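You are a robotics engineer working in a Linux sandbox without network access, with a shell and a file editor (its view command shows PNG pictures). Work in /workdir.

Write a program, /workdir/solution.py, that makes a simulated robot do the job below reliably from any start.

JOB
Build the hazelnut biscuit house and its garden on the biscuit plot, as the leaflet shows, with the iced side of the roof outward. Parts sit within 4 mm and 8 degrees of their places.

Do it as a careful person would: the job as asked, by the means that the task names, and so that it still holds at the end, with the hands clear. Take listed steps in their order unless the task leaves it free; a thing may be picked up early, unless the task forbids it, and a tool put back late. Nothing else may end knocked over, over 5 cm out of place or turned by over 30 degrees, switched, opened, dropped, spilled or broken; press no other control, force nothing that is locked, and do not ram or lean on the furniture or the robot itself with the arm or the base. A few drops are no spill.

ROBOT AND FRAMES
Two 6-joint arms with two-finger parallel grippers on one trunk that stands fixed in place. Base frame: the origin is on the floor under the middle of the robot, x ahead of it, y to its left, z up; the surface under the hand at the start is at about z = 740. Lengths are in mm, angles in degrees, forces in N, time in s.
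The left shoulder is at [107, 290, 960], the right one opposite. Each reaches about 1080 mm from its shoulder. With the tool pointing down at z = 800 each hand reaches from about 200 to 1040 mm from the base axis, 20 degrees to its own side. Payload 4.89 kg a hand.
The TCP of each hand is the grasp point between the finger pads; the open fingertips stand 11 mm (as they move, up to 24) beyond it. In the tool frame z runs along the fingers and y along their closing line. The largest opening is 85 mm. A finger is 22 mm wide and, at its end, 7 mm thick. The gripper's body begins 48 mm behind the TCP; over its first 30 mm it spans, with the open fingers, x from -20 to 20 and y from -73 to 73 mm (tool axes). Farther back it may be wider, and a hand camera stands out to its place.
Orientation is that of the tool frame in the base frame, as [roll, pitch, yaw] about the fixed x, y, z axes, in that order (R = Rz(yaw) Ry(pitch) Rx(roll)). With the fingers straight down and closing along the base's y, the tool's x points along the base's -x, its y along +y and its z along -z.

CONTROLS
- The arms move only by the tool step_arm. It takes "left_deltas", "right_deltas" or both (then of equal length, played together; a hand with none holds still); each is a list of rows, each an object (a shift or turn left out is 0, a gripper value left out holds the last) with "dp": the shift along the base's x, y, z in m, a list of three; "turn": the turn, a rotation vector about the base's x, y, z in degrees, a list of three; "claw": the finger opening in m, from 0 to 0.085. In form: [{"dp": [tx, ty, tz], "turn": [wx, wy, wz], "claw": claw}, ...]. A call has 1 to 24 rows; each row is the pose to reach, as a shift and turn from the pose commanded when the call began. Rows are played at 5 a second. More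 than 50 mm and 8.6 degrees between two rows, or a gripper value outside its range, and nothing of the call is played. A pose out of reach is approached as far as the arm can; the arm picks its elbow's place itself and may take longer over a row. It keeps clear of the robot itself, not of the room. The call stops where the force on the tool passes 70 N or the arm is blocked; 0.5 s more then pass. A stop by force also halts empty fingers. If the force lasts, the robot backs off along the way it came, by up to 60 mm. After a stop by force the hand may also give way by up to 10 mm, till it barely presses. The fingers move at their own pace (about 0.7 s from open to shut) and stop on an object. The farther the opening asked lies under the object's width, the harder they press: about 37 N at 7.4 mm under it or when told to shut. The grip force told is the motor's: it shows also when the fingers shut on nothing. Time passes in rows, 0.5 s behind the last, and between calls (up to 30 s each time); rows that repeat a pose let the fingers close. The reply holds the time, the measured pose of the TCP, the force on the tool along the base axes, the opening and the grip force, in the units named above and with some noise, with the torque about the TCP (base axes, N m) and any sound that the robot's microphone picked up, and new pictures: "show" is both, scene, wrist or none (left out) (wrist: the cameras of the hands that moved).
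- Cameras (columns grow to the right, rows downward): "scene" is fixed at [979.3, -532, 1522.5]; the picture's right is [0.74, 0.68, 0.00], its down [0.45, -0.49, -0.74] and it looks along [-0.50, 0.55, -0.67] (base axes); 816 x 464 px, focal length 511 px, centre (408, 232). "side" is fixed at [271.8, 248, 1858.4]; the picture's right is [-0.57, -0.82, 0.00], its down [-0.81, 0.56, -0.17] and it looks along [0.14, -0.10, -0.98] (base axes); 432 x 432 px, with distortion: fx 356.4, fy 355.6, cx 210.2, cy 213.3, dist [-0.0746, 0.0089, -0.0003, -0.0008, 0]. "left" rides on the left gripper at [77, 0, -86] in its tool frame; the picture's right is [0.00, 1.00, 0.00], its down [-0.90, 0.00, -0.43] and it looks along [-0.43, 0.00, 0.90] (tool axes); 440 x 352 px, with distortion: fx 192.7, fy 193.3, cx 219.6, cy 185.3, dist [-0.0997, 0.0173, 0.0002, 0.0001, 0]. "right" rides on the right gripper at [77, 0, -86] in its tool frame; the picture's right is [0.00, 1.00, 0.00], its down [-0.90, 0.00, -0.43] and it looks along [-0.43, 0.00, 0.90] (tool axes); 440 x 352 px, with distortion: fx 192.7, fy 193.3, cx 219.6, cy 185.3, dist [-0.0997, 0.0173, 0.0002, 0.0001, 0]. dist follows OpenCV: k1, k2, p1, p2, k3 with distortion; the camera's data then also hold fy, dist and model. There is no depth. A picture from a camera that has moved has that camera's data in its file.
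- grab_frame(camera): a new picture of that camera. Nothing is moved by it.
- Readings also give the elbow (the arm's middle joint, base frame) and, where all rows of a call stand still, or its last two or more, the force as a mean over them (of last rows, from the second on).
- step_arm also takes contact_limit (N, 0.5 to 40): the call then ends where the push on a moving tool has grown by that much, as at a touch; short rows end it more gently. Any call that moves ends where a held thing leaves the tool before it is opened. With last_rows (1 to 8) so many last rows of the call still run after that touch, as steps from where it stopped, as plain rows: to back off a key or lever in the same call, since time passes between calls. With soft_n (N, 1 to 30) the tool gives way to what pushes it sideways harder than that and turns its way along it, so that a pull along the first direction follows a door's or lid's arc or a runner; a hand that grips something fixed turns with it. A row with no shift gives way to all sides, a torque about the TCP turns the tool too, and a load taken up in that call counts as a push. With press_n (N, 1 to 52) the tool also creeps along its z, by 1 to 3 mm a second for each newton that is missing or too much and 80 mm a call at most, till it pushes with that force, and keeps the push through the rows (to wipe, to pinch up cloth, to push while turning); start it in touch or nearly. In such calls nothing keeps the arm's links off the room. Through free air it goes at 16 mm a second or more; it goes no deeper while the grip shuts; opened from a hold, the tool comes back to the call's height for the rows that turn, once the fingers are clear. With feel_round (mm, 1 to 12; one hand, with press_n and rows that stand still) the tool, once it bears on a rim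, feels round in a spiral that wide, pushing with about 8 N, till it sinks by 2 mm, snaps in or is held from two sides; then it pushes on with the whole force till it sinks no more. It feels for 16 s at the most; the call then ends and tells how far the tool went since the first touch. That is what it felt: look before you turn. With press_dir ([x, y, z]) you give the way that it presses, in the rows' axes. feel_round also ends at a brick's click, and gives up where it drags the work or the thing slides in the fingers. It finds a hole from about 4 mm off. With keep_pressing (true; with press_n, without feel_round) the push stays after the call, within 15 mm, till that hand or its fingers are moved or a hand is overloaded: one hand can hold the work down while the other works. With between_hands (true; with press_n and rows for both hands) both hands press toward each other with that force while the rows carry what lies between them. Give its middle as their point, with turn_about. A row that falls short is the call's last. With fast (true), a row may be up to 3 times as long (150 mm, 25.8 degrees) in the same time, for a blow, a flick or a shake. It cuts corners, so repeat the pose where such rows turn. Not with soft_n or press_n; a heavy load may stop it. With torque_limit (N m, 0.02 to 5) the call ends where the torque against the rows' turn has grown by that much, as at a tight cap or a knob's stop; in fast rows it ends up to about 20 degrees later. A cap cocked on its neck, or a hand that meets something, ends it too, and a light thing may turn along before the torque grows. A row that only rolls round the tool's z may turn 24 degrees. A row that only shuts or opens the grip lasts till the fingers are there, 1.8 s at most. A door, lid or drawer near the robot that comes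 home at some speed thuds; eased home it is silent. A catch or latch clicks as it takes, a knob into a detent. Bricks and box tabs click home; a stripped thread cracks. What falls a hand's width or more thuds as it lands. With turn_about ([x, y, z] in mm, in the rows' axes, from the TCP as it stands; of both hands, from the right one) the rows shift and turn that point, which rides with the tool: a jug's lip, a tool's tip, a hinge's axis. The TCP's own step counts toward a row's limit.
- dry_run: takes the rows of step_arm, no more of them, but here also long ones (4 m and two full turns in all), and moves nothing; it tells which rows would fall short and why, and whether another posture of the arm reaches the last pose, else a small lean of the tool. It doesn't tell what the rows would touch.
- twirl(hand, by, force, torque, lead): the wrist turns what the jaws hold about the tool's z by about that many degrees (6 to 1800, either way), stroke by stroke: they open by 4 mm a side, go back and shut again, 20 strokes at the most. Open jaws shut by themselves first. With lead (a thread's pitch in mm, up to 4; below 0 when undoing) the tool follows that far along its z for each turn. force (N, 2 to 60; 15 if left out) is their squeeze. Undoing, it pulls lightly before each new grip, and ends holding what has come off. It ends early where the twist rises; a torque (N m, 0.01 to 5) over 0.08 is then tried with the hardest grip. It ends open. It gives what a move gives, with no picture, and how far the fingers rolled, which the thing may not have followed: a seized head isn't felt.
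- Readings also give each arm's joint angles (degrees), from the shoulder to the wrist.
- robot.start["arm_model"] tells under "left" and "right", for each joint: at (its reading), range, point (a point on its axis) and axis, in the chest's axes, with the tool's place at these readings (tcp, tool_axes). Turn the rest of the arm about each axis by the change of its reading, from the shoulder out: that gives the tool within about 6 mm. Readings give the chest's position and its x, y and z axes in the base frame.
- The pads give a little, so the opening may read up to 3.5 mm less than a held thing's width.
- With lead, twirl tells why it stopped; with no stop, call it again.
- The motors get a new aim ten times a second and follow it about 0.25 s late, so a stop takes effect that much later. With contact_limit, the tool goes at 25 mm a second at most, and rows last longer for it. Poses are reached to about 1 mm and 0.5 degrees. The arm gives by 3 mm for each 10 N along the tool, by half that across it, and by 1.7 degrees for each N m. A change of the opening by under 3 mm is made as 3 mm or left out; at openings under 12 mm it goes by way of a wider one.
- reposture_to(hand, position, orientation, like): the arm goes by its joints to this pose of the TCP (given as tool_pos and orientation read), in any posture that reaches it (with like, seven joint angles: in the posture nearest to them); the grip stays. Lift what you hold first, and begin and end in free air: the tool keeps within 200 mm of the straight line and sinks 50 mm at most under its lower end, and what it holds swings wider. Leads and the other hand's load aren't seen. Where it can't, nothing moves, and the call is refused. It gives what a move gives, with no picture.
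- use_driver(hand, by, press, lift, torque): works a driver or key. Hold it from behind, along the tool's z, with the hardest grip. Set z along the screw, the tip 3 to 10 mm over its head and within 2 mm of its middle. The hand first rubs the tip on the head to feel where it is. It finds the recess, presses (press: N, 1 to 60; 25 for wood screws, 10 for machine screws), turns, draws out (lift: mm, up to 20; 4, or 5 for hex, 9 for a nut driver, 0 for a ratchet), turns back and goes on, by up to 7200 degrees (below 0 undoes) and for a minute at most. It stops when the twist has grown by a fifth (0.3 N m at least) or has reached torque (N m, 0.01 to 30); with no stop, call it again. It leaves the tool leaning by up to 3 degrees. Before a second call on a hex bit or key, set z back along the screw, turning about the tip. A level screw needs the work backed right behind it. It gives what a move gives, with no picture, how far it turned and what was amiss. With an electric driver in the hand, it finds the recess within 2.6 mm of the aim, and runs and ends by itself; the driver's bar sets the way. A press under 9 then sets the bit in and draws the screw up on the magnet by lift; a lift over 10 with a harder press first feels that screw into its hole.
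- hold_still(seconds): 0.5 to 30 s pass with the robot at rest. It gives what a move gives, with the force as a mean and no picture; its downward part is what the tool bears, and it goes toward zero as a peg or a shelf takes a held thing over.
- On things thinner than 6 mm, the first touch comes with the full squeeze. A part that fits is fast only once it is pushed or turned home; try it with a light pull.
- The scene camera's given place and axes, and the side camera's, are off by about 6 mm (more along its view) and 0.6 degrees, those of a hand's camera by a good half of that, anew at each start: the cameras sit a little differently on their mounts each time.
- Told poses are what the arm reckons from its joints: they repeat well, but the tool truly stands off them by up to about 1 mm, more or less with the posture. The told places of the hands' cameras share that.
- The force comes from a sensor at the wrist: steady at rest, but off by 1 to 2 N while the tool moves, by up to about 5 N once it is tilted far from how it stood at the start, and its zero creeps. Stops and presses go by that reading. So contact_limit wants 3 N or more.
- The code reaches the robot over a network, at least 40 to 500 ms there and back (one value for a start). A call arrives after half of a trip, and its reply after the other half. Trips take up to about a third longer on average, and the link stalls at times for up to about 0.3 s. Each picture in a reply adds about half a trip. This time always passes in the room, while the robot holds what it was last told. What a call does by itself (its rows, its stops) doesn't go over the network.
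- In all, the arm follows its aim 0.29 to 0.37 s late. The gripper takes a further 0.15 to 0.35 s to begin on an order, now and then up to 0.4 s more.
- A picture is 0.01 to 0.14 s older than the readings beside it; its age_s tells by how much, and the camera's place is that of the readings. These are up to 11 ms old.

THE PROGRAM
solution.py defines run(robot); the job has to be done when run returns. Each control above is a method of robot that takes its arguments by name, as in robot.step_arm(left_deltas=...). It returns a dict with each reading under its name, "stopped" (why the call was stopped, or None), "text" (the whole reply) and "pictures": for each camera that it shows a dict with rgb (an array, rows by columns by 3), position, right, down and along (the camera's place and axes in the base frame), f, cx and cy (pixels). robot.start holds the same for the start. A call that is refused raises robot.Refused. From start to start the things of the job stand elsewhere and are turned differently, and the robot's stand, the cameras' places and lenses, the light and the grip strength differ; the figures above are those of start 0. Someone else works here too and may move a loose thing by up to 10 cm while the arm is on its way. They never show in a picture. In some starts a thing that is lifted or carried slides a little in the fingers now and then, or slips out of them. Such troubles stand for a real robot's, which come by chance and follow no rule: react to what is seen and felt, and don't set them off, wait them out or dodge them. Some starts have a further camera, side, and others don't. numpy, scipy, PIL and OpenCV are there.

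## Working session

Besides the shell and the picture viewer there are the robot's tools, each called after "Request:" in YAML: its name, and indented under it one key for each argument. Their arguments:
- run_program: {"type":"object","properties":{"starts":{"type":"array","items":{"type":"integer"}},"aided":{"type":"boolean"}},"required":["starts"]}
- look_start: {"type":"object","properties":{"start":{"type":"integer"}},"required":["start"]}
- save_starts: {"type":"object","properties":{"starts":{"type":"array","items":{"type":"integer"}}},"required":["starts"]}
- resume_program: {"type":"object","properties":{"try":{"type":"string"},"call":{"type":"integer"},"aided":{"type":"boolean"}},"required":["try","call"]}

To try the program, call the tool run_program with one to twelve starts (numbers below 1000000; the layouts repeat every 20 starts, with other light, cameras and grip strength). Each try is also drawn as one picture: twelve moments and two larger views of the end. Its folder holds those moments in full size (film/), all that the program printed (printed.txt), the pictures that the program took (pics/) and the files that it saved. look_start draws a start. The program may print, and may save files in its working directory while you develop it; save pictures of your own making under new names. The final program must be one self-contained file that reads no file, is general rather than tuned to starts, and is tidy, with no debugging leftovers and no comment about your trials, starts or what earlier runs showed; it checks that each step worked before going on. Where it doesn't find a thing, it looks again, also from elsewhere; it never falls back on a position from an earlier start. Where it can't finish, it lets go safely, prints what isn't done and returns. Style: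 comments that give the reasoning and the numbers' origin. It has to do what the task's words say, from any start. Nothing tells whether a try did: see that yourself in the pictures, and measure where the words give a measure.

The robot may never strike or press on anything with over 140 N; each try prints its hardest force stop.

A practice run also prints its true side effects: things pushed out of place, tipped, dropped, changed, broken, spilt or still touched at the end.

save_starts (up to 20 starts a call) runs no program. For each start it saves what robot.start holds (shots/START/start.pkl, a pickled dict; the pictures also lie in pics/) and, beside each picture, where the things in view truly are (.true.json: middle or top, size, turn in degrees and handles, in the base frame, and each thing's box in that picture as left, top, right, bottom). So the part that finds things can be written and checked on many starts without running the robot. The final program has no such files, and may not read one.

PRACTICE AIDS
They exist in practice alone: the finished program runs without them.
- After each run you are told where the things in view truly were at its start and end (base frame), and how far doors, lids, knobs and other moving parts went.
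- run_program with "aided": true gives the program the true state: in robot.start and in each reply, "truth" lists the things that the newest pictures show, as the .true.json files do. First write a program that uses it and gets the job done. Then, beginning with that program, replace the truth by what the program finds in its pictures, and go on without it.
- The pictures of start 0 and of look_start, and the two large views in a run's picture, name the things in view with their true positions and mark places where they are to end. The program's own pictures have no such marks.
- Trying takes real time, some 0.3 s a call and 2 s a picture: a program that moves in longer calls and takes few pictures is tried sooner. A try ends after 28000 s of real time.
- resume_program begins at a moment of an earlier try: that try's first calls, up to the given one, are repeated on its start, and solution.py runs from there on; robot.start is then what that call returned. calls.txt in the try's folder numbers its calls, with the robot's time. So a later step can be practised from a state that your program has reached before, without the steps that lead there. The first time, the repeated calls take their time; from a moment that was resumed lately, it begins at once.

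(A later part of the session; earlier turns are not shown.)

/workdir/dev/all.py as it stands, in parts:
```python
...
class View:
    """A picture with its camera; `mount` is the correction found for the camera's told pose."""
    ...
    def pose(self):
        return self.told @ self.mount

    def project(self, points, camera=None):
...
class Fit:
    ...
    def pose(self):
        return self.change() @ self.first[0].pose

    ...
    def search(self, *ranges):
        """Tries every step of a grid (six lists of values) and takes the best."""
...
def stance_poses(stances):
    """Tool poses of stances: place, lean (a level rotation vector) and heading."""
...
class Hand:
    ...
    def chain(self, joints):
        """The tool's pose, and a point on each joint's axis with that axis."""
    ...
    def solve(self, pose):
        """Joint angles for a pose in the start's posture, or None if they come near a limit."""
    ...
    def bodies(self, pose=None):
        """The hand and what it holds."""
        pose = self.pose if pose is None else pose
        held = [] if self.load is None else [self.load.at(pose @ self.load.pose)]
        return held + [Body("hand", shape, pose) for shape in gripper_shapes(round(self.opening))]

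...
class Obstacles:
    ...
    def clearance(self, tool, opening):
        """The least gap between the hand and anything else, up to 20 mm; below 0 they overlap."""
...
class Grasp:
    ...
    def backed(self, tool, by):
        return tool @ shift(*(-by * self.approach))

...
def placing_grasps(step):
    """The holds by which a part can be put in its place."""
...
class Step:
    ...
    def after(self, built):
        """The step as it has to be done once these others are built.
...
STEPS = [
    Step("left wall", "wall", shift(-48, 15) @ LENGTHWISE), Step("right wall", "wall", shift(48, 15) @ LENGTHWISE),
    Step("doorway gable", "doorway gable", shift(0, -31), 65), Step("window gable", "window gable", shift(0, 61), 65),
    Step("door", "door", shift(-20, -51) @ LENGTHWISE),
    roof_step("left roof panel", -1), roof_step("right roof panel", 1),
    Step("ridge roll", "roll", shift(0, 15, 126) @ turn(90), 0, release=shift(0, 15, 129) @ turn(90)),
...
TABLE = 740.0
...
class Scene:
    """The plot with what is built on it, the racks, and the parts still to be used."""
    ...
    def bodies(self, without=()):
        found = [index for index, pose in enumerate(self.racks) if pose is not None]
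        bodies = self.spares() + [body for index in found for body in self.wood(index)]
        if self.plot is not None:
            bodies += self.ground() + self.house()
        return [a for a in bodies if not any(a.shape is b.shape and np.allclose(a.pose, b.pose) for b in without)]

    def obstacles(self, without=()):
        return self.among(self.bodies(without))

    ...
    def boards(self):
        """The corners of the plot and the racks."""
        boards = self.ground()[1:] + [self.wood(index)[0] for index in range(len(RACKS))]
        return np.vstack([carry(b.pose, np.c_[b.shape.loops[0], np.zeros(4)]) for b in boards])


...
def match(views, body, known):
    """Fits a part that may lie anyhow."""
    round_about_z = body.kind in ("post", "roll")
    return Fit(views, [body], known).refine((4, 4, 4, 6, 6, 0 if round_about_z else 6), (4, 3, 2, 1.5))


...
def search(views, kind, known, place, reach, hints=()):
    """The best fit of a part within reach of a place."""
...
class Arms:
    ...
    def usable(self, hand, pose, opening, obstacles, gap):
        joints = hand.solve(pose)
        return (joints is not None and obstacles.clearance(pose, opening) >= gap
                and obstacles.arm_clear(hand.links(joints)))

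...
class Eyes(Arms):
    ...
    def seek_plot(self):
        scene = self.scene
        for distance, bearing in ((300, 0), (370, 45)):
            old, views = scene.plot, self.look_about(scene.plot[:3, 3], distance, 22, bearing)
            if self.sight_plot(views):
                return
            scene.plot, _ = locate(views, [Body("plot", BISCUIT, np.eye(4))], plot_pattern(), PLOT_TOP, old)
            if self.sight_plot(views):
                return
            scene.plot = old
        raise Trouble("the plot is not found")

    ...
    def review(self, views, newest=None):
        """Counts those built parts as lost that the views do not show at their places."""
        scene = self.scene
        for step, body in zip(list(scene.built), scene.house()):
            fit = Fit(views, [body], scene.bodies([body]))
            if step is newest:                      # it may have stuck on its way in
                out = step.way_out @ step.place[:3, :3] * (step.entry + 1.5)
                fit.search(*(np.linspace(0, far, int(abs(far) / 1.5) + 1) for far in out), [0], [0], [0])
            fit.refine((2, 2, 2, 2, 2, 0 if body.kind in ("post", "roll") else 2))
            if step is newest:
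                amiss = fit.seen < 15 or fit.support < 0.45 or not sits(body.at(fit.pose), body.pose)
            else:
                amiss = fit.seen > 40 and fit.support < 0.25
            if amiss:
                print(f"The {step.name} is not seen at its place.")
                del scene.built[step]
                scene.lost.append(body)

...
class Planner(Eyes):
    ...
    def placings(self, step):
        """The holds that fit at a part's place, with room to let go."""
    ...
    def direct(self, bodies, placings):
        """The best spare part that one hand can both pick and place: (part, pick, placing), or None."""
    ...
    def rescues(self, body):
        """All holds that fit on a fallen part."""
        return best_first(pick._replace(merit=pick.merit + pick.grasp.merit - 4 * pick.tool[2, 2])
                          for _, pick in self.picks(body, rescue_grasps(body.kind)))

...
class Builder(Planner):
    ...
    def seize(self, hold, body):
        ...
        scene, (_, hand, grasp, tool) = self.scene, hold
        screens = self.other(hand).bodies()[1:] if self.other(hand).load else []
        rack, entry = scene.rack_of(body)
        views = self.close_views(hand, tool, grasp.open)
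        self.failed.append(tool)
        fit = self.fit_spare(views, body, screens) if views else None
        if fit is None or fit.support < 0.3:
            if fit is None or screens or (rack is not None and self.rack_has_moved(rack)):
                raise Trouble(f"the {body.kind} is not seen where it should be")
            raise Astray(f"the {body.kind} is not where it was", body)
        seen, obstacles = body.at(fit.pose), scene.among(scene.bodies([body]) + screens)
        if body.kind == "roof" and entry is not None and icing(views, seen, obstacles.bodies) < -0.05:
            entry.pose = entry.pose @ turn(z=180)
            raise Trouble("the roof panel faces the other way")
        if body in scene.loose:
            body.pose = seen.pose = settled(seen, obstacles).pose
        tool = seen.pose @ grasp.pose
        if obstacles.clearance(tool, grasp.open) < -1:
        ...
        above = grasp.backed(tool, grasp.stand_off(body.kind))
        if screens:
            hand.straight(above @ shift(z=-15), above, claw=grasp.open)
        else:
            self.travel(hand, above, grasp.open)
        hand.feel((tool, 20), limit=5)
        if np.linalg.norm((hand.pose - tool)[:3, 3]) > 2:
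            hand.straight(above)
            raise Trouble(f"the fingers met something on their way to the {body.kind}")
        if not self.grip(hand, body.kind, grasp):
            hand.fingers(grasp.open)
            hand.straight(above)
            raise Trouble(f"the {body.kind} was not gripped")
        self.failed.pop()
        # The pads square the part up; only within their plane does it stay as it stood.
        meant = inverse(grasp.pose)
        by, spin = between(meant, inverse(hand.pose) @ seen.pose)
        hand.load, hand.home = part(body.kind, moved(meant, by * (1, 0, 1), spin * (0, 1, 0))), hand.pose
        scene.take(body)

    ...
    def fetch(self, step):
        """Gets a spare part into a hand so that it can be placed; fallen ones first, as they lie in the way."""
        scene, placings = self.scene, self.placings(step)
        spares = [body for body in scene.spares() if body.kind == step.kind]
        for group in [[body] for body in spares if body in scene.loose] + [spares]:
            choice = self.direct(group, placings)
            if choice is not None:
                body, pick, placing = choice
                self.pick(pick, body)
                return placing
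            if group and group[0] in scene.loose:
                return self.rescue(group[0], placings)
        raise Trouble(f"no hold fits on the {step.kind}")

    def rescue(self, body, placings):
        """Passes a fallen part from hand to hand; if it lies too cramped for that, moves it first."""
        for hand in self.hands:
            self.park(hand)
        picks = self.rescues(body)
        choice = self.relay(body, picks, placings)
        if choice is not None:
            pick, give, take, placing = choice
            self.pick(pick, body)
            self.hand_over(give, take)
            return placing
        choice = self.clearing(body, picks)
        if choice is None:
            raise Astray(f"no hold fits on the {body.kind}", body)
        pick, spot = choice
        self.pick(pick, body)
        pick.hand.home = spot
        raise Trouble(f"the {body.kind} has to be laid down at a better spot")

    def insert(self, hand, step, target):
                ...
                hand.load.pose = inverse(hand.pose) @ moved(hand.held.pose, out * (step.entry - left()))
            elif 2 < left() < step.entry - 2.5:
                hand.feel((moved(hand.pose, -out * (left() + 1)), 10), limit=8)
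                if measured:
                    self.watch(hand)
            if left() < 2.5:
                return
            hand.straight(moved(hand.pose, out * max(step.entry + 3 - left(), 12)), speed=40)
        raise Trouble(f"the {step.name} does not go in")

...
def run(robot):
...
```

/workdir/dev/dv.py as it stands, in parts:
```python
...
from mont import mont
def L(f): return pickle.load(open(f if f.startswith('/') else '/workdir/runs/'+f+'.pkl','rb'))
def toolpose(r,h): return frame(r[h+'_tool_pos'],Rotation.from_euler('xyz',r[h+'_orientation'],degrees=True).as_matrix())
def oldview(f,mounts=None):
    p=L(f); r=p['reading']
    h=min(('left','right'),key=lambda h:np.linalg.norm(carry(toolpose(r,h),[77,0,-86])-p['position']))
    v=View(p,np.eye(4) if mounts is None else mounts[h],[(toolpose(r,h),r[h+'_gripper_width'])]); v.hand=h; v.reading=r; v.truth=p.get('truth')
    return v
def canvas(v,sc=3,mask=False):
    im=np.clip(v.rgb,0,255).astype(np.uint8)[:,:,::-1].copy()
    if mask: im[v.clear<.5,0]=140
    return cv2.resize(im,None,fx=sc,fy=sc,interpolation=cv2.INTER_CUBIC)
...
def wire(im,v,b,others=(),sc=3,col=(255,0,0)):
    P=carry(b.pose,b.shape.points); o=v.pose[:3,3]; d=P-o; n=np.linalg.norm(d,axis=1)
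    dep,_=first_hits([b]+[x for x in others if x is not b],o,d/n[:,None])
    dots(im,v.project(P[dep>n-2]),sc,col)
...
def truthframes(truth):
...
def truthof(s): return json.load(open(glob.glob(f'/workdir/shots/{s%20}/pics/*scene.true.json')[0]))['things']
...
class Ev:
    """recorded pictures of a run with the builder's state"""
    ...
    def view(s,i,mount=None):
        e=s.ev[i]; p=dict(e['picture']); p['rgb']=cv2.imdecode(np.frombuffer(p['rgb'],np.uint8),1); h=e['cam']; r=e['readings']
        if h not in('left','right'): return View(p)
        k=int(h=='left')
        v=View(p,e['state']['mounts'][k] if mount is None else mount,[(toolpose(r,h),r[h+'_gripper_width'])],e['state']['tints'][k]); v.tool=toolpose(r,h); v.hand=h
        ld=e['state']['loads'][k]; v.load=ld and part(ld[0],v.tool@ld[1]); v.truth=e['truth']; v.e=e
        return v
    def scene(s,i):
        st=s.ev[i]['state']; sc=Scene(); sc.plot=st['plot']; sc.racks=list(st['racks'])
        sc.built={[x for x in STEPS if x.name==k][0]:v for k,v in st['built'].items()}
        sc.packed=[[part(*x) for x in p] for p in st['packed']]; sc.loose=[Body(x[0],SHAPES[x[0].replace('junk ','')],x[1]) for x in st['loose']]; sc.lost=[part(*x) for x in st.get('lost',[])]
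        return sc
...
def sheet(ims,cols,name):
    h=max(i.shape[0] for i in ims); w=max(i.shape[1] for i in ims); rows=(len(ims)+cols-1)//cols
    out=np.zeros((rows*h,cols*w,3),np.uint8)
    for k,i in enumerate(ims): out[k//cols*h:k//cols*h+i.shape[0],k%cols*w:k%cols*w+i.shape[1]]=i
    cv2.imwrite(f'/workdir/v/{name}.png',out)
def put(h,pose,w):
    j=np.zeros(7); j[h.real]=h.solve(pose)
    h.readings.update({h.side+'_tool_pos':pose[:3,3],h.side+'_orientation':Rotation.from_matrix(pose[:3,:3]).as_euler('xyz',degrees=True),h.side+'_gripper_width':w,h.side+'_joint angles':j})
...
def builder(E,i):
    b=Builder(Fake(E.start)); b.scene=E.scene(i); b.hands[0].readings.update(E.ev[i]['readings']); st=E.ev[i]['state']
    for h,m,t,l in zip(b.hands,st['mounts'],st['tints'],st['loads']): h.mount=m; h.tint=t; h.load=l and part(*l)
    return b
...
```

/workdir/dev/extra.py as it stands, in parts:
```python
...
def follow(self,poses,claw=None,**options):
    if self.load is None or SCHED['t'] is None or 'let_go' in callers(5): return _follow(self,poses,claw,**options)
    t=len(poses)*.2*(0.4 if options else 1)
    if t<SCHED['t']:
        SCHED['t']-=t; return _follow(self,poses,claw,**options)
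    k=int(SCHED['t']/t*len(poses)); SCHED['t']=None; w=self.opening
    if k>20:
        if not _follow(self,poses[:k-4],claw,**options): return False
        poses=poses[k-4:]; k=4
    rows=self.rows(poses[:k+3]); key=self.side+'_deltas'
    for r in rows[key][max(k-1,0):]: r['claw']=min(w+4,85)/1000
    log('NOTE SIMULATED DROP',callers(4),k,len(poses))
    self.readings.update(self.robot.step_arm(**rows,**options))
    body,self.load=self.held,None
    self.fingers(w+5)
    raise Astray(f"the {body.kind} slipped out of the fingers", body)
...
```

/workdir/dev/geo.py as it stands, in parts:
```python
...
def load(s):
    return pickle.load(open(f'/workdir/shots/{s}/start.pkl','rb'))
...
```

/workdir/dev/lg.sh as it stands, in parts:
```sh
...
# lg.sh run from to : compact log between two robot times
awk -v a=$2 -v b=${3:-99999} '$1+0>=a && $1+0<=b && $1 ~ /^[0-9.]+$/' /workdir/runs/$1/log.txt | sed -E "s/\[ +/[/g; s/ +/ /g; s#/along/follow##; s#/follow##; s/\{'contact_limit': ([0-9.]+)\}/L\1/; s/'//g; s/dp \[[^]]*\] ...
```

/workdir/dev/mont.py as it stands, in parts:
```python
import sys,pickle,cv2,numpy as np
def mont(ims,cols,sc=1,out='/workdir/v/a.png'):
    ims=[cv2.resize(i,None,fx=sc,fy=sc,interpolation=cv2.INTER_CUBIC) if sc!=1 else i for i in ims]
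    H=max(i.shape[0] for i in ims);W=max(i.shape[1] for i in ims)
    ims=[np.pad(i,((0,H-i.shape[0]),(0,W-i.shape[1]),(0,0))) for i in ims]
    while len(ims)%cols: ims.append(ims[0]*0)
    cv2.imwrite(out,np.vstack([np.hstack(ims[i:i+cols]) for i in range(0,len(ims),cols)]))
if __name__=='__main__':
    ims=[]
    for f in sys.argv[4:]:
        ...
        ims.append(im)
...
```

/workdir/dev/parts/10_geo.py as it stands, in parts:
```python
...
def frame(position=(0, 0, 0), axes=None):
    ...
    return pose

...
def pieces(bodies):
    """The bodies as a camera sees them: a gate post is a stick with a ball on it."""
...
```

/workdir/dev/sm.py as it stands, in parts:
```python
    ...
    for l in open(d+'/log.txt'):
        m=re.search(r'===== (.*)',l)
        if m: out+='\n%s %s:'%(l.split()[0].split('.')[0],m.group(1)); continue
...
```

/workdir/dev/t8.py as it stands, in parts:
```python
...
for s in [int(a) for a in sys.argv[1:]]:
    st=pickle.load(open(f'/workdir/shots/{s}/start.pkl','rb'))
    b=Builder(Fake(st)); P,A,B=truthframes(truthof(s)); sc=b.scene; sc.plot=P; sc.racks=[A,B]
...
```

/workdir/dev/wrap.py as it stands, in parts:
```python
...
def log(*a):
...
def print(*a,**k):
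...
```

```bash
cd /workdir/dev; head -30 /tmp/top.txt | cut -c1-100 | tail -12; cat > nt.py <<'E'
# nt.py run... : notes per step
import sys,re,glob
for r in sys.argv[1:]:
  for d in sorted(glob.glob('/workdir/runs/'+r)):
    out=d.split('/')[-1]; last=None; prev=None; n=0
    for l in open(d+'/log.txt'):
        m=re.search(r'===== (.*)',l); t=l.split()[0].split('.')[0] if l.split() else ''
        if m:
            if m.group(1)!=last: out+='\n%s %s:'%(t,m.group(1))
            last=m.group(1); continue
        m=re.search(r'NOTE (.*)',l)
        if m:
            s=m.group(1)
            s=re.sub(r'^[A-Z][a-z ]+: ','',s); s=re.sub(r'np.float64|array|the |[\[\]()\']','',s); s=re.sub(r' +',' ',s)
            if s.startswith('SIMULATED'): s='DROP@'+('ins' if 'insert' in s else 'bring' if 'bring' in s else 'lift'); prev='x'; out+=' '+s; skip=1; continue
            if 'slipped' in s and prev=='x': prev=None; continue
            m=re.match(r'found (.*?) (\d+)\. (-?\d+)\. (\d+)\. up ?(\S+) (\S+) (\S+) ?err ?(.*?) ?pictures to (\d+)',s)
            if m:
                e=m.group(8); e='' if e=='None' else ' e%.0f'%sum(float(x)**2 for x in e.split())**.5
                s='F%s(z%s y%.1f%s)'%(m.group(9),m.group(4),abs(float(m.group(6))),e)
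            m=re.match(r'relay (\w)\w+, (\S+), ?(\S+)',s)
            if m: s='R0' if s=='relay None' else 'R%s%s/%s'%m.groups()
            s=re.sub(r'(doorway |window )?(gable|wall|roof|door|roll|chimney|foot|crown|fence|post)\b ?','',s) if 'GIVEN' not in s and 'not seen at' not in s else s
            s=s.replace('fingers met something on their way to','MET').replace('has to be laid down at a better spot','RELOC').replace('is not found','NF').replace('no hold fits on','NOHOLD').replace('is not seen where it should be','UNSEEN').replace('was not gripped','NOGRIP').replace('there is no room for fingers at','NOROOM').replace('slipped out of fingers','SLIP').replace('is not where it was','GONE').replace('does not go in','NOTIN').replace('is not seen at its place','AMISS').replace('relay None','R0').rstrip('. ')
            if s==prev: out+='+'
            else: out+=' '+s
            prev=s
    print(out)
E
python3 nt.py 022_start9 022_start11 022_start4 022_start6
```

```text
MiB Mem :   3984.7 total,   2640.5 free,   1158.2 used,    414.8 buff/cache     
MiB Swap:      0.0 total,      0.0 free,      0.0 used.   2826.6 avail Mem 

  PID USER      PR  NI    VIRT    RES    SHR S  %CPU  %MEM     TIME+ COMMAND
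 6088 agent     20   0  525256 145216  52556 S  19.6   3.6   0:12.89 python3.13
 6100 agent     20   0  528312 147932  52448 S  19.6   3.6   0:11.17 python3.13
    1 root      10 -10   76448  21020   9984 S   4.9   0.5   1:12.79 process_a+
 6073 agent     20   0   18848  15184   8748 S   4.9   0.4   0:00.33 python3.13
 6082 agent     20   0   18848  15204   8784 S   4.9   0.4   0:00.33 python3.13
MiB Mem :   3984.7 total,   2572.4 free,   1207.1 used,    433.9 buff/cache     
MiB Swap:      0.0 total,      0.0 free,      0.0 used.   2777.6 avail Mem 

022_start9
66 left wall: DROP@ins F28(z788 y0.0 e1)
133 right wall:
181 doorway gable:
218 window gable: DROP@ins F51(z819 y0.0 e1)
282 door: DROP@bring F63(z743 y1.0) R0 RELOC F75(z749 y0.9) R0 RELOC F87(z748 y0.9) R0 RELOC F99(z744 y1.0) R0 RELOC F111(z744 y1.0) R0 RELOC F123(z744 y1.0) R0 RELOC F135(z743 y1.0) R0 RELOC F147(z764 y1.0) Rl28.0/0.,
1052 left roof panel:
1084 right roof panel: DROP@bring F171(z764 y1.0 e1) Rr17.6/0.5, MET Rr17.6/-0.5, MET Rr17.6/-0.5, MET Rr17.6/0.5, MET Rr83.2/-0.5, MET Rr83.2/0.5, MET Rr83.2/-0.5, MET Rr83.2/0.5, MET Rr17.6/-0.5,
1365 ridge roll: NOGRIP
1463 chimney:
1504 left fir foot: DROP@bring F218(z788 y0.0 e1) R0 NOHOLD F228(z788 y0.0 e1) R0 NOHOLD F238(z788 y0.0 e1) R0 NOHOLD F248(z788 y0.0 e1) R0 NOHOLD F258(z788 y0.0 e1) R0 NOHOLD F268(z788 y0.0 e1) R0 NOHOLD F278(z788 y0.0 e1) R0 NOHOLD F288(z788 y0.0 e1) R0 NOHOLD F298(z788 y0.0 e1) R0 NOHOLD F308(z788 y0.0 e1) GIVEN UP left fir foot
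2044 right fir foot:
2078 left side fence:
2111 right side fence:
2145 left front fence:
2179 right front fence:
2213 left gate post:
2250 right gate post: DROP@bring F350(z795 y0.1 e91) R0 NOHOLD F360(z764 y0.1 e128) R0 NOHOLD F370(z776 y0.0 e0) The house and its garden are built
022_start11
78 left wall:
141 right wall: DROP@bring F33(z759 y0.9 e1) Rr74.0/0.,
310 doorway gable:
359 window gable: DROP@bring F57(z807 y0.0 e1)
488 door:
534 left roof panel: DROP@bring F79(z758 y1.0 e0) Rl83.2/0.5,
765 right roof panel: DROP@ins F105(z761 y1.0 e1) Rr83.2/-0.5,
950 ridge roll: The ridge roll AMISS F127(z886 y1.0)
1070 chimney:
1133 left fir foot: DROP@bring F144(z779 y0.0 e0)
1218 right fir foot: DROP@bring NF F174(z749 y1.0 e0) Rl42.0/0., NOGRIP Rl42.0/0., arm was stopped on its way+++ F190(z750 y1.0 e1) Rl42.0/0.,
1698 left fir crown: DROP@bring F210(z757 y0.9 e0) R0 NOHOLD F220(z757 y0.9 e0) R0 NOHOLD F230(z757 y0.9 e0) R0 NOHOLD F240(z757 y0.9 e0) R0 NOHOLD F250(z758 y0.9 e1) R0 NOHOLD F260(z757 y0.9 e0) R0 NOHOLD F270(z757 y0.9 e0) R0 NOHOLD F280(z757 y0.9 e0) R0 NOHOLD F290(z757 y0.9 e0) R0 NOHOLD F300(z757 y0.9 e0) GIVEN UP left fir crown
2282 right fir crown: DROP@ins F313(z799 y0.0 e1)
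2369 left side fence: DROP@bring F325(z747 y1.0 e1) Rl60.0/0., NOGRIP Rl60.0/0., MET F341(z749 y0.9 e0) Rl60.0/0.,
2718 right side fence:
2767 left front fence:
2808 right front fence:
2850 left gate post: DROP@bring F377(z777 y0.0 e1)
3003 right gate post: DROP@bring F394(z801 y0.2 e90) R0 NOHOLD F404(z746 y0.3 e1) Rl12.0/0.5, The house and its garden are built
022_start4
79 left wall: DROP@ins F28(z787 y0.0 e1)
164 right wall:
217 doorway gable:
262 window gable:
306 door:
350 left roof panel:
398 right roof panel: DROP@bring F65(z796 y0.0 e1)
519 ridge roll: DROP@bring F82(z902 y0.0) R0 NOHOLD F92(z900 y1.0) R0 NOHOLD F102(z900 y1.0) R0 NOHOLD F112(z900 y1.0) NOGRIP R0 NOHOLD F124(z899 y1.0) R0 NOHOLD F134(z900 y1.0) NOGRIP R0 NOHOLD F146(z899 y1.0) NOGRIP GIVEN UP ridge roll
1206 chimney: DROP@ins F161(z825 y0.0) R0 NOHOLD F171(z824 y0.0) R0 NOHOLD F181(z825 y0.0) R0 NOHOLD F191(z823 y0.0) R0 NOHOLD F201(z815 y0.0)
1594 left fir foot:
1647 right fir foot: DROP@bring F218(z788 y0.0 e1)
1791 left fir crown:
1837 right fir crown: DROP@bring F240(z763 y1.0 e1) Rr52.0/0.5, MET F253(z764 y1.0 e1) Rr52.0/0., SLIP F264(z763 y1.0 e1) Rr52.0/0., UNSEEN F277(z763 y1.0 e1) Rr52.0/0.5, The right fir foot AMISS F296(z763 y1.0 e1)
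2412 right fir foot: R0 NOGRIP R0 NOGRIP R0 RELOC F312(z755 y0.9 e1) R0 RELOC F324(z747 y1.0 e0) R0 RELOC F336(z756 y0.9 e1) R0 RELOC F348(z756 y0.9 e1) R0 RELOC F360(z748 y1.0 e0) R0 RELOC F372(z750 y1.0 e0) GIVEN UP right fir foot
3058 left side fence: DROP@bring F384(z779 y0.0 e1)
3198 right side fence:
3237 left front fence:
3272 right front fence:
3308 left gate post: DROP@ins F417(z804 y0.1 e52) R0 NOHOLD F427(z766 y0.9 e1) R0 NOHOLD F437(z766 y1.0 e1) R0 NOHOLD F447(z766 y1.0 e1) R0 NOHOLD F457(z766 y1.0 e1) R0 NOHOLD F467(z766 y1.0 e1) R0 NOHOLD F477(z766 y1.0 e1) R0 NOHOLD F487(z766 y1.0 e1) R0 NOHOLD F497(z766 y1.0 e1) R0 NOHOLD F507(z766 y1.0 e1) GIVEN UP left gate post
4037 right gate post: plot was not where it should be arm fell short++++++++++++ GIVEN UP right gate post arm fell short++++++++++++ The house and its garden are built
022_start6
81 left wall: DROP@bring F27(z781 y0.0 e1)
235 right wall: DROP@ins F46(z788 y0.0 e0)
319 doorway gable: DROP@bring F58(z763 y1.0 e1) Rr50.0/0.,
527 window gable:
576 door: DROP@bring F84(z787 y0.0)
708 left roof panel:
751 right roof panel: DROP@bring F106(z764 y1.0 e1) Rr17.6/-0.5, MET Rr17.6/0.5, GONE F120(z764 y1.0 e1) Rr83.2/0.5, MET Rr83.2/-0.5, MET Rr17.6/0.5, MET Rr17.6/-0.5, MET Rr17.6/0.5, one arm is in others way+ F142(z764 y1.0 e1) Rr17.6/0.5, MET Rr17.6/-0.5, MET GIVEN UP right roof panel
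1193 chimney:
1239 left fir foot: DROP@bring F163(z776 y0.0 e1)
1373 right fir foot:
1425 left fir crown: SLIP F186(z788 y0.0 e2)
1546 right fir crown: DROP@ins F204(z799 y0.0 e1)
1628 left side fence: DROP@lift F216(z768 y0.0 e1)
1785 right side fence:
1826 left front fence: DROP@bring F241(z743 y1.0 e84) Rl60.0/0.,
2009 right front fence: DROP@bring F260(z767 y1.0 e1) R0 NOHOLD F270(z767 y1.0 e1) R0 NOHOLD F280(z767 y1.0 e1) R0 NOHOLD F290(z767 y1.0 e1) R0 NOHOLD F300(z767 y1.0 e1) R0 NOHOLD F310(z767 y1.0 e1) R0 NOHOLD F320(z767 y1.0 e1) R0 NOHOLD F330(z767 y1.0 e1) R0 NOHOLD F340(z767 y1.0 e1) R0 NOHOLD F350(z767 y1.0 e1) GIVEN UP right front fence
2567 left gate post: DROP@bring F362(z779 y0.8 e279) R0 NOHOLD F372(z773 y0.0 e474) Rr12.0/-0.5, NOGRIP Rr12.0/-0.5, NOGRIP Rr12.0/0., NOGRIP Rl12.0/0.5, NOGRIP Rl12.0/0., NOGRIP Rr12.0/0., NOGRIP Rr12.0/0.5, NOROOM Rr12.0/-0.5, NOGRIP GIVEN UP left gate post
3169 right gate post: DROP@bring arm fell short+ F417(z777 y0.0 e2) right gate NOTIN F430(z777 y0.0 e2) The right gate post AMISS F445(z796 y0.0 e2) R0 NOHOLD F455(z795 y0.0 e1) R0 NOHOLD F465(z795 y0.0 e2) R0 NOHOLD F475(z795 y0.0 e1) R0 NOHOLD F485(z795 y0.0 e1) R0 NOHOLD F495(z795 y0.0 e1) R0 NOHOLD F505(z795 y0.0 e1) R0 NOHOLD F515(z795 y0.0 e1) GIVEN UP right gate post The house and its garden are built
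```

```bash
cd /workdir/dev; python3 nt.py 022_start2 022_start5 022_start12 022_start13 | sed -E 's/(F[0-9]+\([^)]*\) R0 NOHOLD )(F[0-9]+\([^)]*\) R0 NOHOLD )+/\1... /g' | grep -v ':$'
```

```text
022_start2
75 left wall: DROP@ins F29(z788 y0.0 e2)
262 window gable: DROP@bring F51(z788 y0.8 e1) Rr14.4/0., UNSEEN one arm is in others way F65(z763 y1.0 e1) Rr14.4/-0.5, UNSEEN F79(z763 y1.0 e0) Rr14.4/-0.5, UNSEEN F93(z763 y1.0 e1) Rr14.4/-0.5, UNSEEN F107(z763 y1.0 e0) Rr14.4/-0.5, UNSEEN F121(z763 y1.0 e1) Rr14.4/-0.5, UNSEEN F135(z763 y1.0 e1) Rr14.4/-0.5, UNSEEN F149(z763 y1.0 e1) Rr14.4/-0.5, UNSEEN F163(z763 y1.0 e1) Rr14.4/-0.5, UNSEEN F177(z763 y1.0 e1) GIVEN UP window gable
1393 door: DROP@bring F187(z763 y1.0) Rr28.0/0.,
1594 left fir foot: DROP@bring F211(z788 y0.0 e1) left fir NOTIN F241(z788 y0.0 e1)
1949 right fir foot: DROP@bring F268(z753 y1.0 e1) R0 RELOC F280(z764 y1.0 e1) Rl42.0/0.,
2218 left fir crown: DROP@bring F300(z799 y0.0 e1) R0 NOHOLD ... F390(z799 y0.0 e2) GIVEN UP left fir crown
2813 right fir crown: DROP@ins F403(z799 y0.0 e1)
2891 left side fence: DROP@bring NF F433(z769 y0.3 e133) R0 NOHOLD NF F492(z769 y0.2 e135) R0 NOHOLD NF F551(z767 y0.2 e136) R0 NOHOLD NF+ F634(z766 y0.7 e64) R0 NOHOLD NF++ GIVEN UP left side fence
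4958 right side fence: DROP@bring F780(z780 y0.0 e1) R0 NOHOLD ... F870(z780 y0.0 e1) GIVEN UP right side fence
5640 left front fence: DROP@bring F881(z780 y0.0 e53)
5766 right front fence: DROP@bring arm was stopped on its way F906(z768 y0.1 e2)
5908 left gate post: DROP@ins F924(z778 y0.0 e1)
6010 right gate post: The house and its garden are built
022_start5
71 left wall: DROP@bring F27(z763 y1.0 e1) Rr65.0/0.5, SLIP F39(z762 y1.0 e2) Rr65.0/0.5, NOGRIP Rr65.0/-0.5, NOGRIP Rr65.0/0.,
418 doorway gable: DROP@ins NF++ GIVEN UP doorway gable
834 window gable: DROP@ins NF++ GIVEN UP window gable
1186 door: DROP@bring F199(z763 y0.9) R0 RELOC F211(z743 y1.0) Rl28.0/0., The left wall AMISS The right wall AMISS NF++ GIVEN UP left wall
1843 right wall: NOHOLD+++++++++ GIVEN UP right wall
1843 chimney: DROP@bring F302(z753 y1.0) R0 NOHOLD ... F340(z768 y1.0) Rr18.0/0., NOTIN F355(z768 y1.0) Rr18.0/0., NOTIN F370(z766 y1.0) Rr18.0/0., arm fell short F383(z766 y1.0) GIVEN UP chimney
2890 left fir foot: DROP@ins F395(z764 y1.0 e2) Rl52.0/-0.5, UNSEEN Rl52.0/-0.5, UNSEEN Rl52.0/0.5, there is no way within reach+ F406(z764 y1.0 e2) Rl52.0/0.5, there is no way within reach+ F417(z764 y1.0 e2) Rl52.0/0.5, there is no way within reach+ F428(z764 y1.0 e1) Rl52.0/0.5, there is no way within reach+ F439(z764 y1.0 e1) Rl52.0/0.5, there is no way within reach+ out of reach F450(z764 y1.0 e2) Rl52.0/0.5, there is no way within reach+ F461(z764 y1.0 e1) R0 NOHOLD F470(z764 y1.0 e1) GIVEN UP left fir foot right fir , left side , right side , left front , right front , left gate , right gate
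022_start12
70 left wall: DROP@ins F28(z788 y0.0 e2)
153 right wall: DROP@ins F41(z787 y0.0 e2)
242 doorway gable: DROP@bring F53(z809 y0.6 e1) R0 NOHOLD ... F143(z809 y0.6 e1) GIVEN UP doorway gable
938 window gable: DROP@bring F155(z760 y1.0 e2) Rr14.4/0., UNSEEN NF F197(z759 y0.9 e1) Rr14.4/0., UNSEEN SLIP NF F262(z764 y0.9 e3) Rr54.5/-0.5, The left wall AMISS The right wall AMISS The window gable AMISS NF++ GIVEN UP left wall
2527 right wall: NOHOLD+++++++++ GIVEN UP right wall
2549 door: DROP@bring F410(z774 y0.1) Rl7.0/0.,
2792 right fir foot: DROP@bring F443(z788 y0.1 e2) right fir NOTIN F473(z788 y0.1 e1)
3078 left fir crown: DROP@ins F492(z806 y0.0 e1) R0 NOHOLD ... F564(z805 y0.0 e1) GIVEN UP left fir crown
3716 right fir crown: DROP@ins F577(z804 y0.0 e2) R0 NOHOLD ... F667(z804 y0.0 e2) GIVEN UP right fir crown
4354 left side fence: DROP@bring arm was stopped on its way F687(z758 y1.0 e0) R0 MET R0 arm fell short+ R0 arm fell short+ R0 arm was stopped on its way R0 arm was stopped on its way R0 arm was stopped on its way R0 arm fell short+ R0 arm was stopped on its way R0 arm fell short+ GIVEN UP left side fence right side , left front , right front , left gate , right gate
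022_start13
69 left wall: DROP@bring F27(z789 y0.3 e1) Rr7.0/0.,
231 right wall: NOROOM+++++++++ GIVEN UP right wall
384 door: DROP@bring F66(z744 y1.0) R0 RELOC F78(z744 y1.0) R0 RELOC F90(z744 y1.0) R0 RELOC F102(z744 y1.0) R0 RELOC F114(z744 y1.0) R0 RELOC F126(z744 y1.0) R0 RELOC F138(z744 y1.0) R0 RELOC F150(z744 y1.0) R0 RELOC F162(z749 y0.9) R0 RELOC F174(z744 y1.0) GIVEN UP door
1181 chimney: DROP@bring F184(z752 y1.0) R0 NOHOLD ... NF F254(z752 y1.1) GIVEN UP chimney
1885 right fir foot: DROP@ins F272(z778 y0.0 e2)
1963 left fir crown: DROP@bring F284(z751 y0.8 e1) R0 NOGRIP R0 RELOC arm was stopped on its way arm fell short arm was stopped on its way++++ GIVEN UP left fir crown
2223 right fir crown: DROP@bring F317(z763 y1.0 e1) Rr52.0/-0.5,
2393 left side fence: DROP@bring F336(z749 y1.0 e100) Rl60.0/0., SLIP F348(z748 y1.0 e99) Rl60.0/-0.5, arm was stopped on its way F360(z748 y1.0 e99) Rl60.0/-0.5, arm was stopped on its way F372(z748 y1.0 e99) Rl60.0/-0.5, arm was stopped on its way F387(z749 y1.0 e101) Rl60.0/0., arm was stopped on its way F402(z743 y1.0 e104) R0 NOHOLD ... F442(z743 y1.0 e105) GIVEN UP left side fence
3251 right side fence: NOHOLD+++++++++ GIVEN UP right side fence left front , right front , left gate , right gate
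```

```bash
cd /workdir/dev; cat > gal.py <<'E'
# gal.py run:index ... : two views of the part found at that picture (state of the next picture)
from dv import *
ims=[]; cache={}
for a in sys.argv[1:]:
    r,i=a.split(':'); i=int(i); r=r.replace('s','_start')
    E=cache.get(r) or cache.setdefault(r,Ev(r)); sc=E.scene(min(i+1,len(E.ev)-1))
    body=([x for x in sc.lost+sc.loose if 'junk' not in x.kind] or sc.loose)[-1]
    for j in (i-4,i-1):
        v=E.view(j); im=canvas(v,3)
        for p in pieces([body]): wire(im,v,p,E.scene(j).bodies(),3)
        h=int(3*max(body.shape.radius+25,70)*193/np.linalg.norm(body.centre-v.pose[:3,3])); c=(v.project(body.centre)+.5)*3
        im=cv2.resize(cv2.getRectSubPix(im,(2*h,2*h),(float(c[0]),float(c[1]))),(240,240),interpolation=cv2.INTER_AREA)
        cv2.putText(im,a[3:]+' '+body.kind,(3,14),0,.45,(0,0,255),1); ims.append(im)
sheet(ims,6,'a')
E
python3 gal.py 022s9:218 022s11:210 022s4:92 022s4:171 022s4:437 022s6:260 022s6:445 022s2:300 022s2:780 022s5:302 022s12:53 022s12:492 022s13:184 022s13:402 022s13:90
```

```text
(no output)
```

View /workdir/v/a.png

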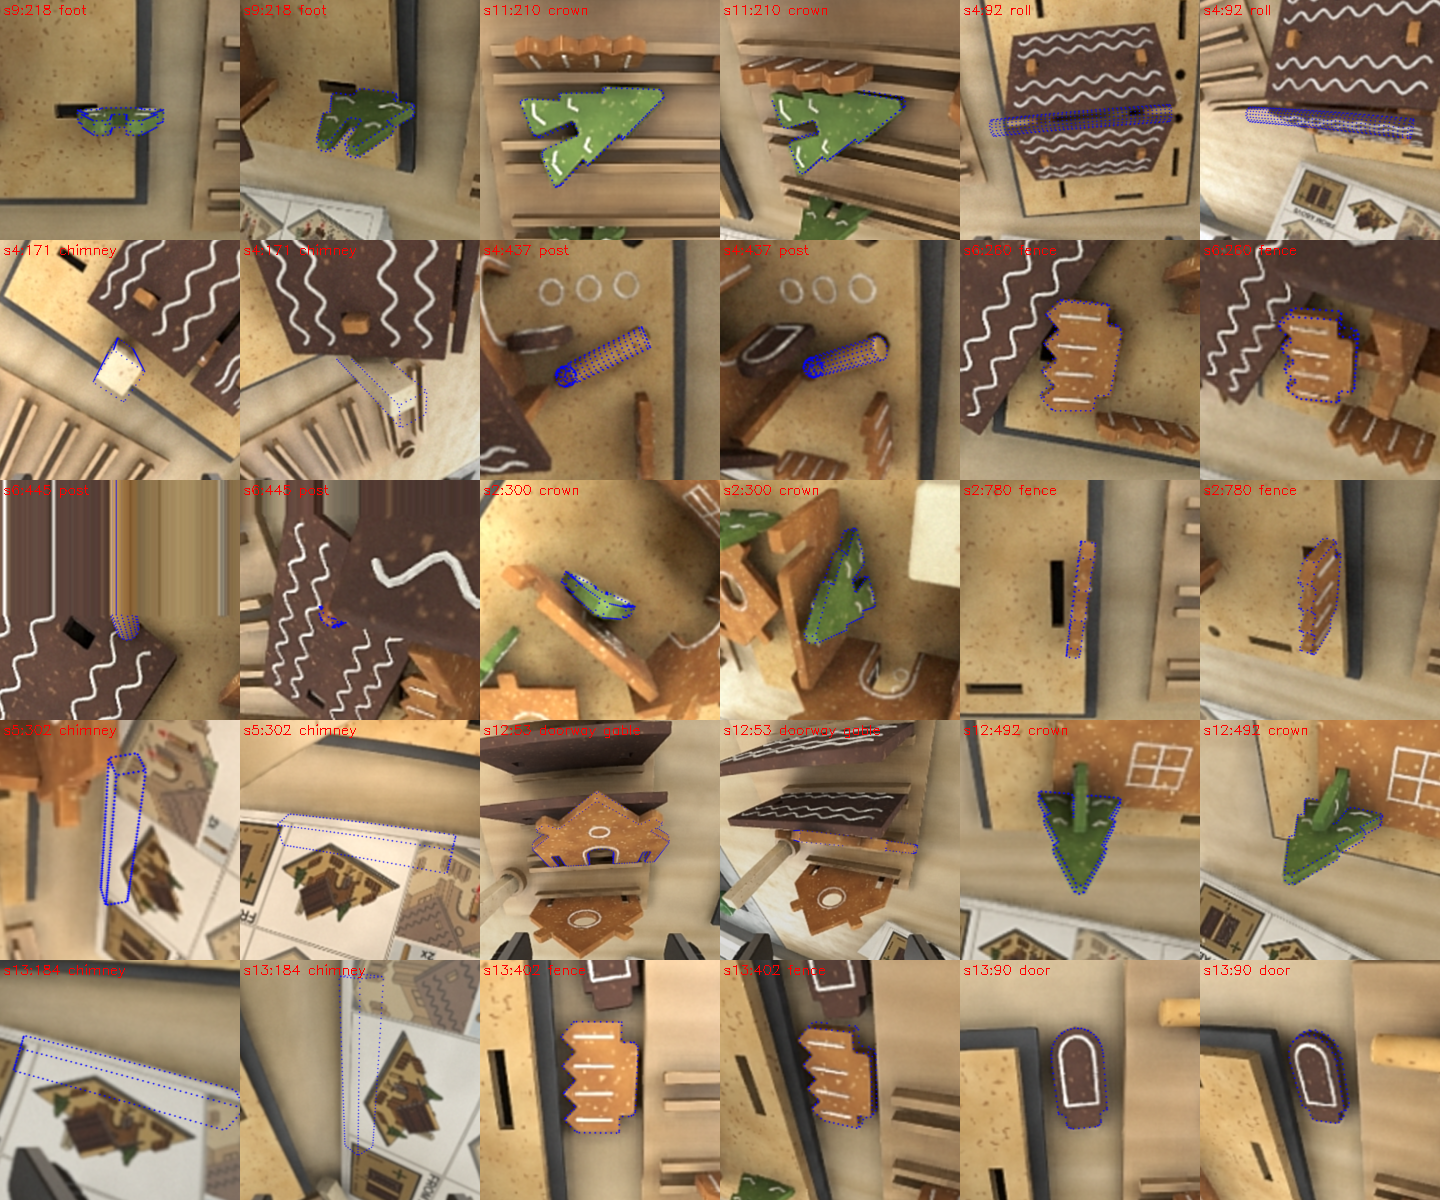

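```bash
cd /workdir/dev; cat >> dv.py <<'E'
_EV={}
def case(a):
    """builder at the moment after a find; the found part is loose"""
    r,i=a.split(':'); i=int(i); r=r.replace('s','_start')
    if r not in _EV: _EV.clear(); _EV[r]=Ev(r)
    E=_EV[r]; b=builder(E,min(i+1,len(E.ev)-1)); sc=b.scene
    body=([x for x in sc.lost+sc.loose if 'junk' not in x.kind] or sc.loose)[-1]
    if body in sc.lost: sc.lost.remove(body); sc.loose.append(body)
    body.kind=body.kind.replace('junk ','')
    for h in b.hands: put(h,stance_poses([350, 430 * h.sign, TABLE + 360, 0, 0, 0])[0],85); h.load=None
    step=[s for s in STEPS if s.name==E.ev[i]['step']][0]
    return E,b,body,step.after(sc.built)
E
python3 - <<'E'
from dv import *
for a in '022s9:218 022s2:780 022s12:492 022s12:53 022s4:437 022s11:210'.split():
    E,b,body,step=case(a); pl=b.placings(step); ob=b.scene.obstacles([body])
    print(a,body.kind,body.pose[2,:3],'det',np.linalg.det(body.pose[:3,:3]).round(3),'placings',len(pl),'direct',b.direct([body],pl) is not None,'rescues',len(b.rescues(body)),'n',len(ob.bodies),len(b.scene.bodies()))
    for g in placing_grasps(step)[:2]:
        tool=body.pose@g.pose
        print('   ',tool[2,2].round(2),[round(ob.clearance(g.backed(tool,by),g.open),1) for by in (0,4,18,35)],[(h.solve(tool) is not None, b.usable(h,tool,g.open,ob,0)) for h in b.hands])
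E
```

```text
022s9:218 foot [-0.  0.  1.] det 1.0 placings 0 direct False rescues 158 n 49 50
    -1.0 [17.9, 20.0, 20.0, 20.0] [(True, np.True_), (True, np.True_)]
    -0.98 [15.8, 19.7, 20.0, 20.0] [(True, np.True_), (True, np.True_)]
022s2:780 fence [-0.    0.01  1.  ] det 1.0 placings 0 direct False rescues 300 n 48 49
    -1.0 [15.7, 19.7, 20.0, 20.0] [(True, np.True_), (True, np.True_)]
    -0.98 [13.6, 17.5, 20.0, 20.0] [(True, np.True_), (True, np.True_)]
022s12:492 crown [-0.   -0.03  1.  ] det 1.0 placings 0 direct False rescues 172 n 46 47
    -1.0 [10.9, 14.9, 20.0, 20.0] [(True, True), (True, True)]
    -0.98 [9.6, 13.6, 20.0, 20.0] [(True, True), (True, True)]
022s12:53 doorway gable [-0.    0.55  0.84] det 1.0 placings 36 direct False rescues 8 n 49 50
    -0.84 [-3.2, -1.6, 4.9, 12.7] [(True, False), (False, False)]
    -0.82 [-5.6, -2.9, 4.5, 12.7] [(True, False), (True, False)]
022s4:437 post [-0.03  1.   -0.09] det 1.0 placings 20 direct False rescues 0 n 49 50
    0.09 [-52.9, -53.2, -54.5, -56.1] [(True, False), (False, False)]
    0.08 [-52.3, -52.7, -53.9, -55.3] [(False, False), (False, False)]
022s11:210 crown [ 0.27 -0.96 -0.1 ] det 1.0 placings 24 direct False rescues 0 n 49 50
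    0.1 [-65.0, -65.4, -66.8, -68.4] [(False, False), (False, False)]
    0.15 [-69.9, -70.5, -72.6, -75.2] [(False, False), (False, False)]
```

```bash
cd /workdir/dev; for r in 022_start13 022_start11 022_start12 022_start2 022_start4 022_start6 022_start5; do echo == $r; grep -B1 -E "TROUBLE the arm (was stopped|fell short)" ../runs/$r/log.txt | grep "#" | sed -E "s/\[ +/[/g; s/ +/ /g; s#/along/follow##; s#/follow##" | awk '{k=$4; if(k!=p) print; p=k}' | cut -c1-270 | head -6; done
```

```text
== 022_start13
 2162.7 #867 l along/follow 22 dp [-22.2 51.91 -3.71] -> [733.2 336.1 880.3] [-158. 23.9 175.3] F [-1.9 0.1 -0.6] w 83.2 0.1 stopped in row 21 (left hand): the arm was blocked; the commanded pose is now the measured one 
== 022_start11
 1505.0 #617 l along/follow 8 dp [-0.33 81.08 47.57] -> [578.6 187.5 824.5] [-179.8 -59.6 -90. ] F [-2.2 -0.6 -0.1] w 56.0 0.1 stopped in row 3 (left hand): the arm was blocked (forearm on something outside); the commanded pose is now the measured one 
== 022_start12
 4420.6 #1676 l along/follow 9 dp [-75.22 9.42 43.61] -> [731.1 255.7 850.6] [-154.7 17.5 -176.2] F [-2.1 0. 0.8] w 85.2 0.1 stopped in row 9 (left hand): the arm was blocked; the commanded pose is now the measured one 
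== 022_start2
 5823.7 #2275 l along/follow 9 dp [-74.37 9.09 43.77] -> [590. 334.7 868.2] [-154.2 21.2 -175.1] F [1.2 3.9 0.6] w 85.2 0.1 stopped in row 9 (left hand): the arm was blocked (forearm on something outside); the commanded pose is now the measured one 
== 022_start4
 4121.3 #1498 l along/follow 7 dp [-92.18 -65. -22.57] -> [334.1 330.6 941.1] [-177.7 26.8 -179.4] F [0.2 1.2 0.6] w 84.8 0.0 
== 022_start6
 3255.9 #1308 l along/follow 9 dp [0.07 -85.28 0.67] -> [397.8 413.2 850.7] [-154.1 24.3 -174.8] F [0. -0.3 0.7] w 85.1 0.1 
== 022_start5
 2801.0 #1172 l along/follow 5 dp [36.7 52.23 -63.21] -> [731.8 -3.9 889.7] [135.7 -0.4 -34.9] F [-6.4 -3.6 25.8] w 30.3 0.1 
```

```bash
cd /workdir/dev; python3 - <<'E'
from dv import *
for r,pos,o in (('022_start13',[733.2,336.1,880.3],[-158.,23.9,175.3]),('022_start11',[578.6,187.5,824.5],[-179.8,-59.6,-90.]),('022_start12',[731.1,255.7,850.6],[-154.7,17.5,-176.2]),('022_start2',[590.,334.7,868.2],[-154.2,21.2,-175.1]),('022_start4',[334.1,330.6,941.1],[-177.7,26.8,-179.4]),('022_start6',[397.8,413.2,850.7],[-154.1,24.3,-174.8])):
    E=Ev(r); b=builder(E,30); h=b.hands[1]; T=frame(pos,Rotation.from_euler('xyz',o,degrees=True).as_matrix()); j=h.solve(T)
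    if j is None: print(r,None); continue
    _,p,_=h.chain(j); print(r,j.round(),'pivots',p[2:].round().tolist(),'boards y max',b.scene.boards()[:,1].max().round())
print(E.start['arm_model']['left'])
sheet([cv2.resize(cv2.imread(glob.glob(f'/workdir/runs/022_start{s}/pics/000_{c}.png')[0]),None,fx=.7,fy=.7) for s,c in ((13,'scene'),(11,'scene'),(2,'scene'),(6,'scene'))],2,'a')
E
```

```text
022_start13 [-14.  28. 107. 150.  61. -20.] pivots [[255.0, 463.0, 1335.0], [525.0, 533.0, 1059.0], [557.0, 410.0, 1059.0], [684.0, 393.0, 1001.0]] boards y max 347.0
022_start11 [-12.  31. 120. 132.  32.  67.] pivots [[275.0, 460.0, 1325.0], [458.0, 500.0, 981.0], [486.0, 376.0, 981.0], [578.0, 310.0, 896.0]] boards y max 394.0
022_start12 [ -7.  32. 105. 154.  64.  -3.] pivots [[285.0, 439.0, 1320.0], [548.0, 470.0, 1031.0], [563.0, 344.0, 1031.0], [688.0, 314.0, 973.0]] boards y max 345.0
022_start2 [-19.  14. 132. 160.  60. -16.] pivots [[161.0, 448.0, 1372.0], [369.0, 521.0, 1047.0], [411.0, 401.0, 1047.0], [539.0, 392.0, 987.0]] boards y max 344.0
022_start4 [-21. -55. 158. 128.  79. -18.] pivots [[-262.0, 290.0, 1206.0], [95.0, 426.0, 1115.0], [140.0, 307.0, 1115.0], [270.0, 336.0, 1068.0]] boards y max 353.0
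022_start6 [-52. -17. 159. 137.  55. -55.] pivots [[-9.0, 318.0, 1367.0], [137.0, 509.0, 1057.0], [238.0, 432.0, 1057.0], [340.0, 470.0, 967.0]] boards y max 463.0
{'at': [-13.08, -4.78, 0.0, 102.74, 97.97, 89.98, -13.07], 'range': [[-170.0, 170.0], [-95.0, 112.0], [0.0, 0.0], [2.0, 164.0], [-66.0, 273.0], [-170.0, 170.0], [-175.0, 175.0]], 'point': [[60.0, 420.0, 0.0], [91.2, 285.6, 0.0], [91.2, 285.6, 0.0], [27.1, 405.2, 423.5], [405.2, 493.0, 369.3], [434.0, 369.3, 369.3], [531.4, 391.9, 269.3]], 'axis': [[0.0, 0.0, -1.0], [-0.2263, 0.974, 0.0], [0.0, 0.0, 0.0], [-0.2263, 0.974, 0.0], [0.2263, -0.974, 0.0], [0.974, 0.2263, 0.0003], [-0.0004, 0.0002, 1.0]], 'slides': [False, False, False, False, False, False, False], 'tcp': [531.5, 391.9, 127.2], 'tool_axes': [[-1.0, -0.0001, -0.0004], [-0.0001, 1.0, -0.0002], [0.0004, -0.0002, -1.0]]}
```

View /workdir/v/a.png

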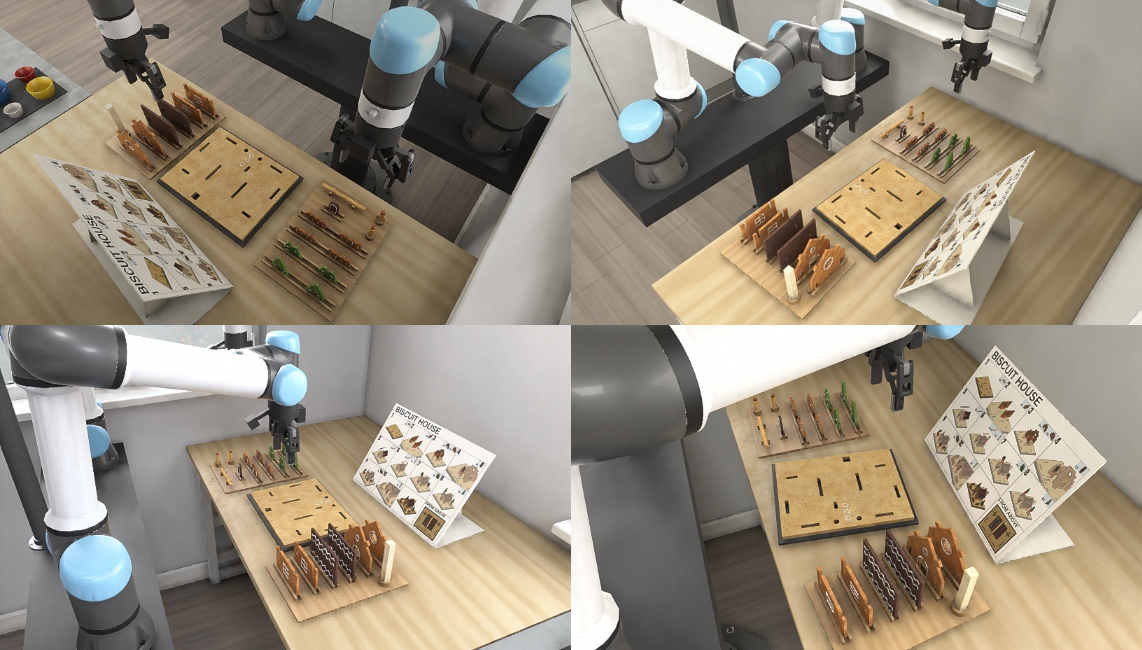

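```bash
cd /workdir/dev; python3 - <<'E'
from dv import *
ims=[]
for s in range(20):
    st=pickle.load(open(f'/workdir/shots/{s}/start.pkl','rb')); p=st['pictures']['left']
    v=View(p); im=canvas(v,1)
    P,A,B=truthframes(truthof(s)); sc=Scene(); sc.plot=P; sc.racks=[A,B]; ym=sc.boards()[:,1].max()
    cv2.putText(im,'%d ymax %.0f cam %.0f %.0f %.0f'%(s,ym,*p['position']),(3,14),0,.5,(0,0,255),1)
    ims.append(cv2.resize(im[:290],None,fx=.68,fy=.68,interpolation=cv2.INTER_AREA))
sheet(ims,5,'a')
E
```

```text
(no output)
```

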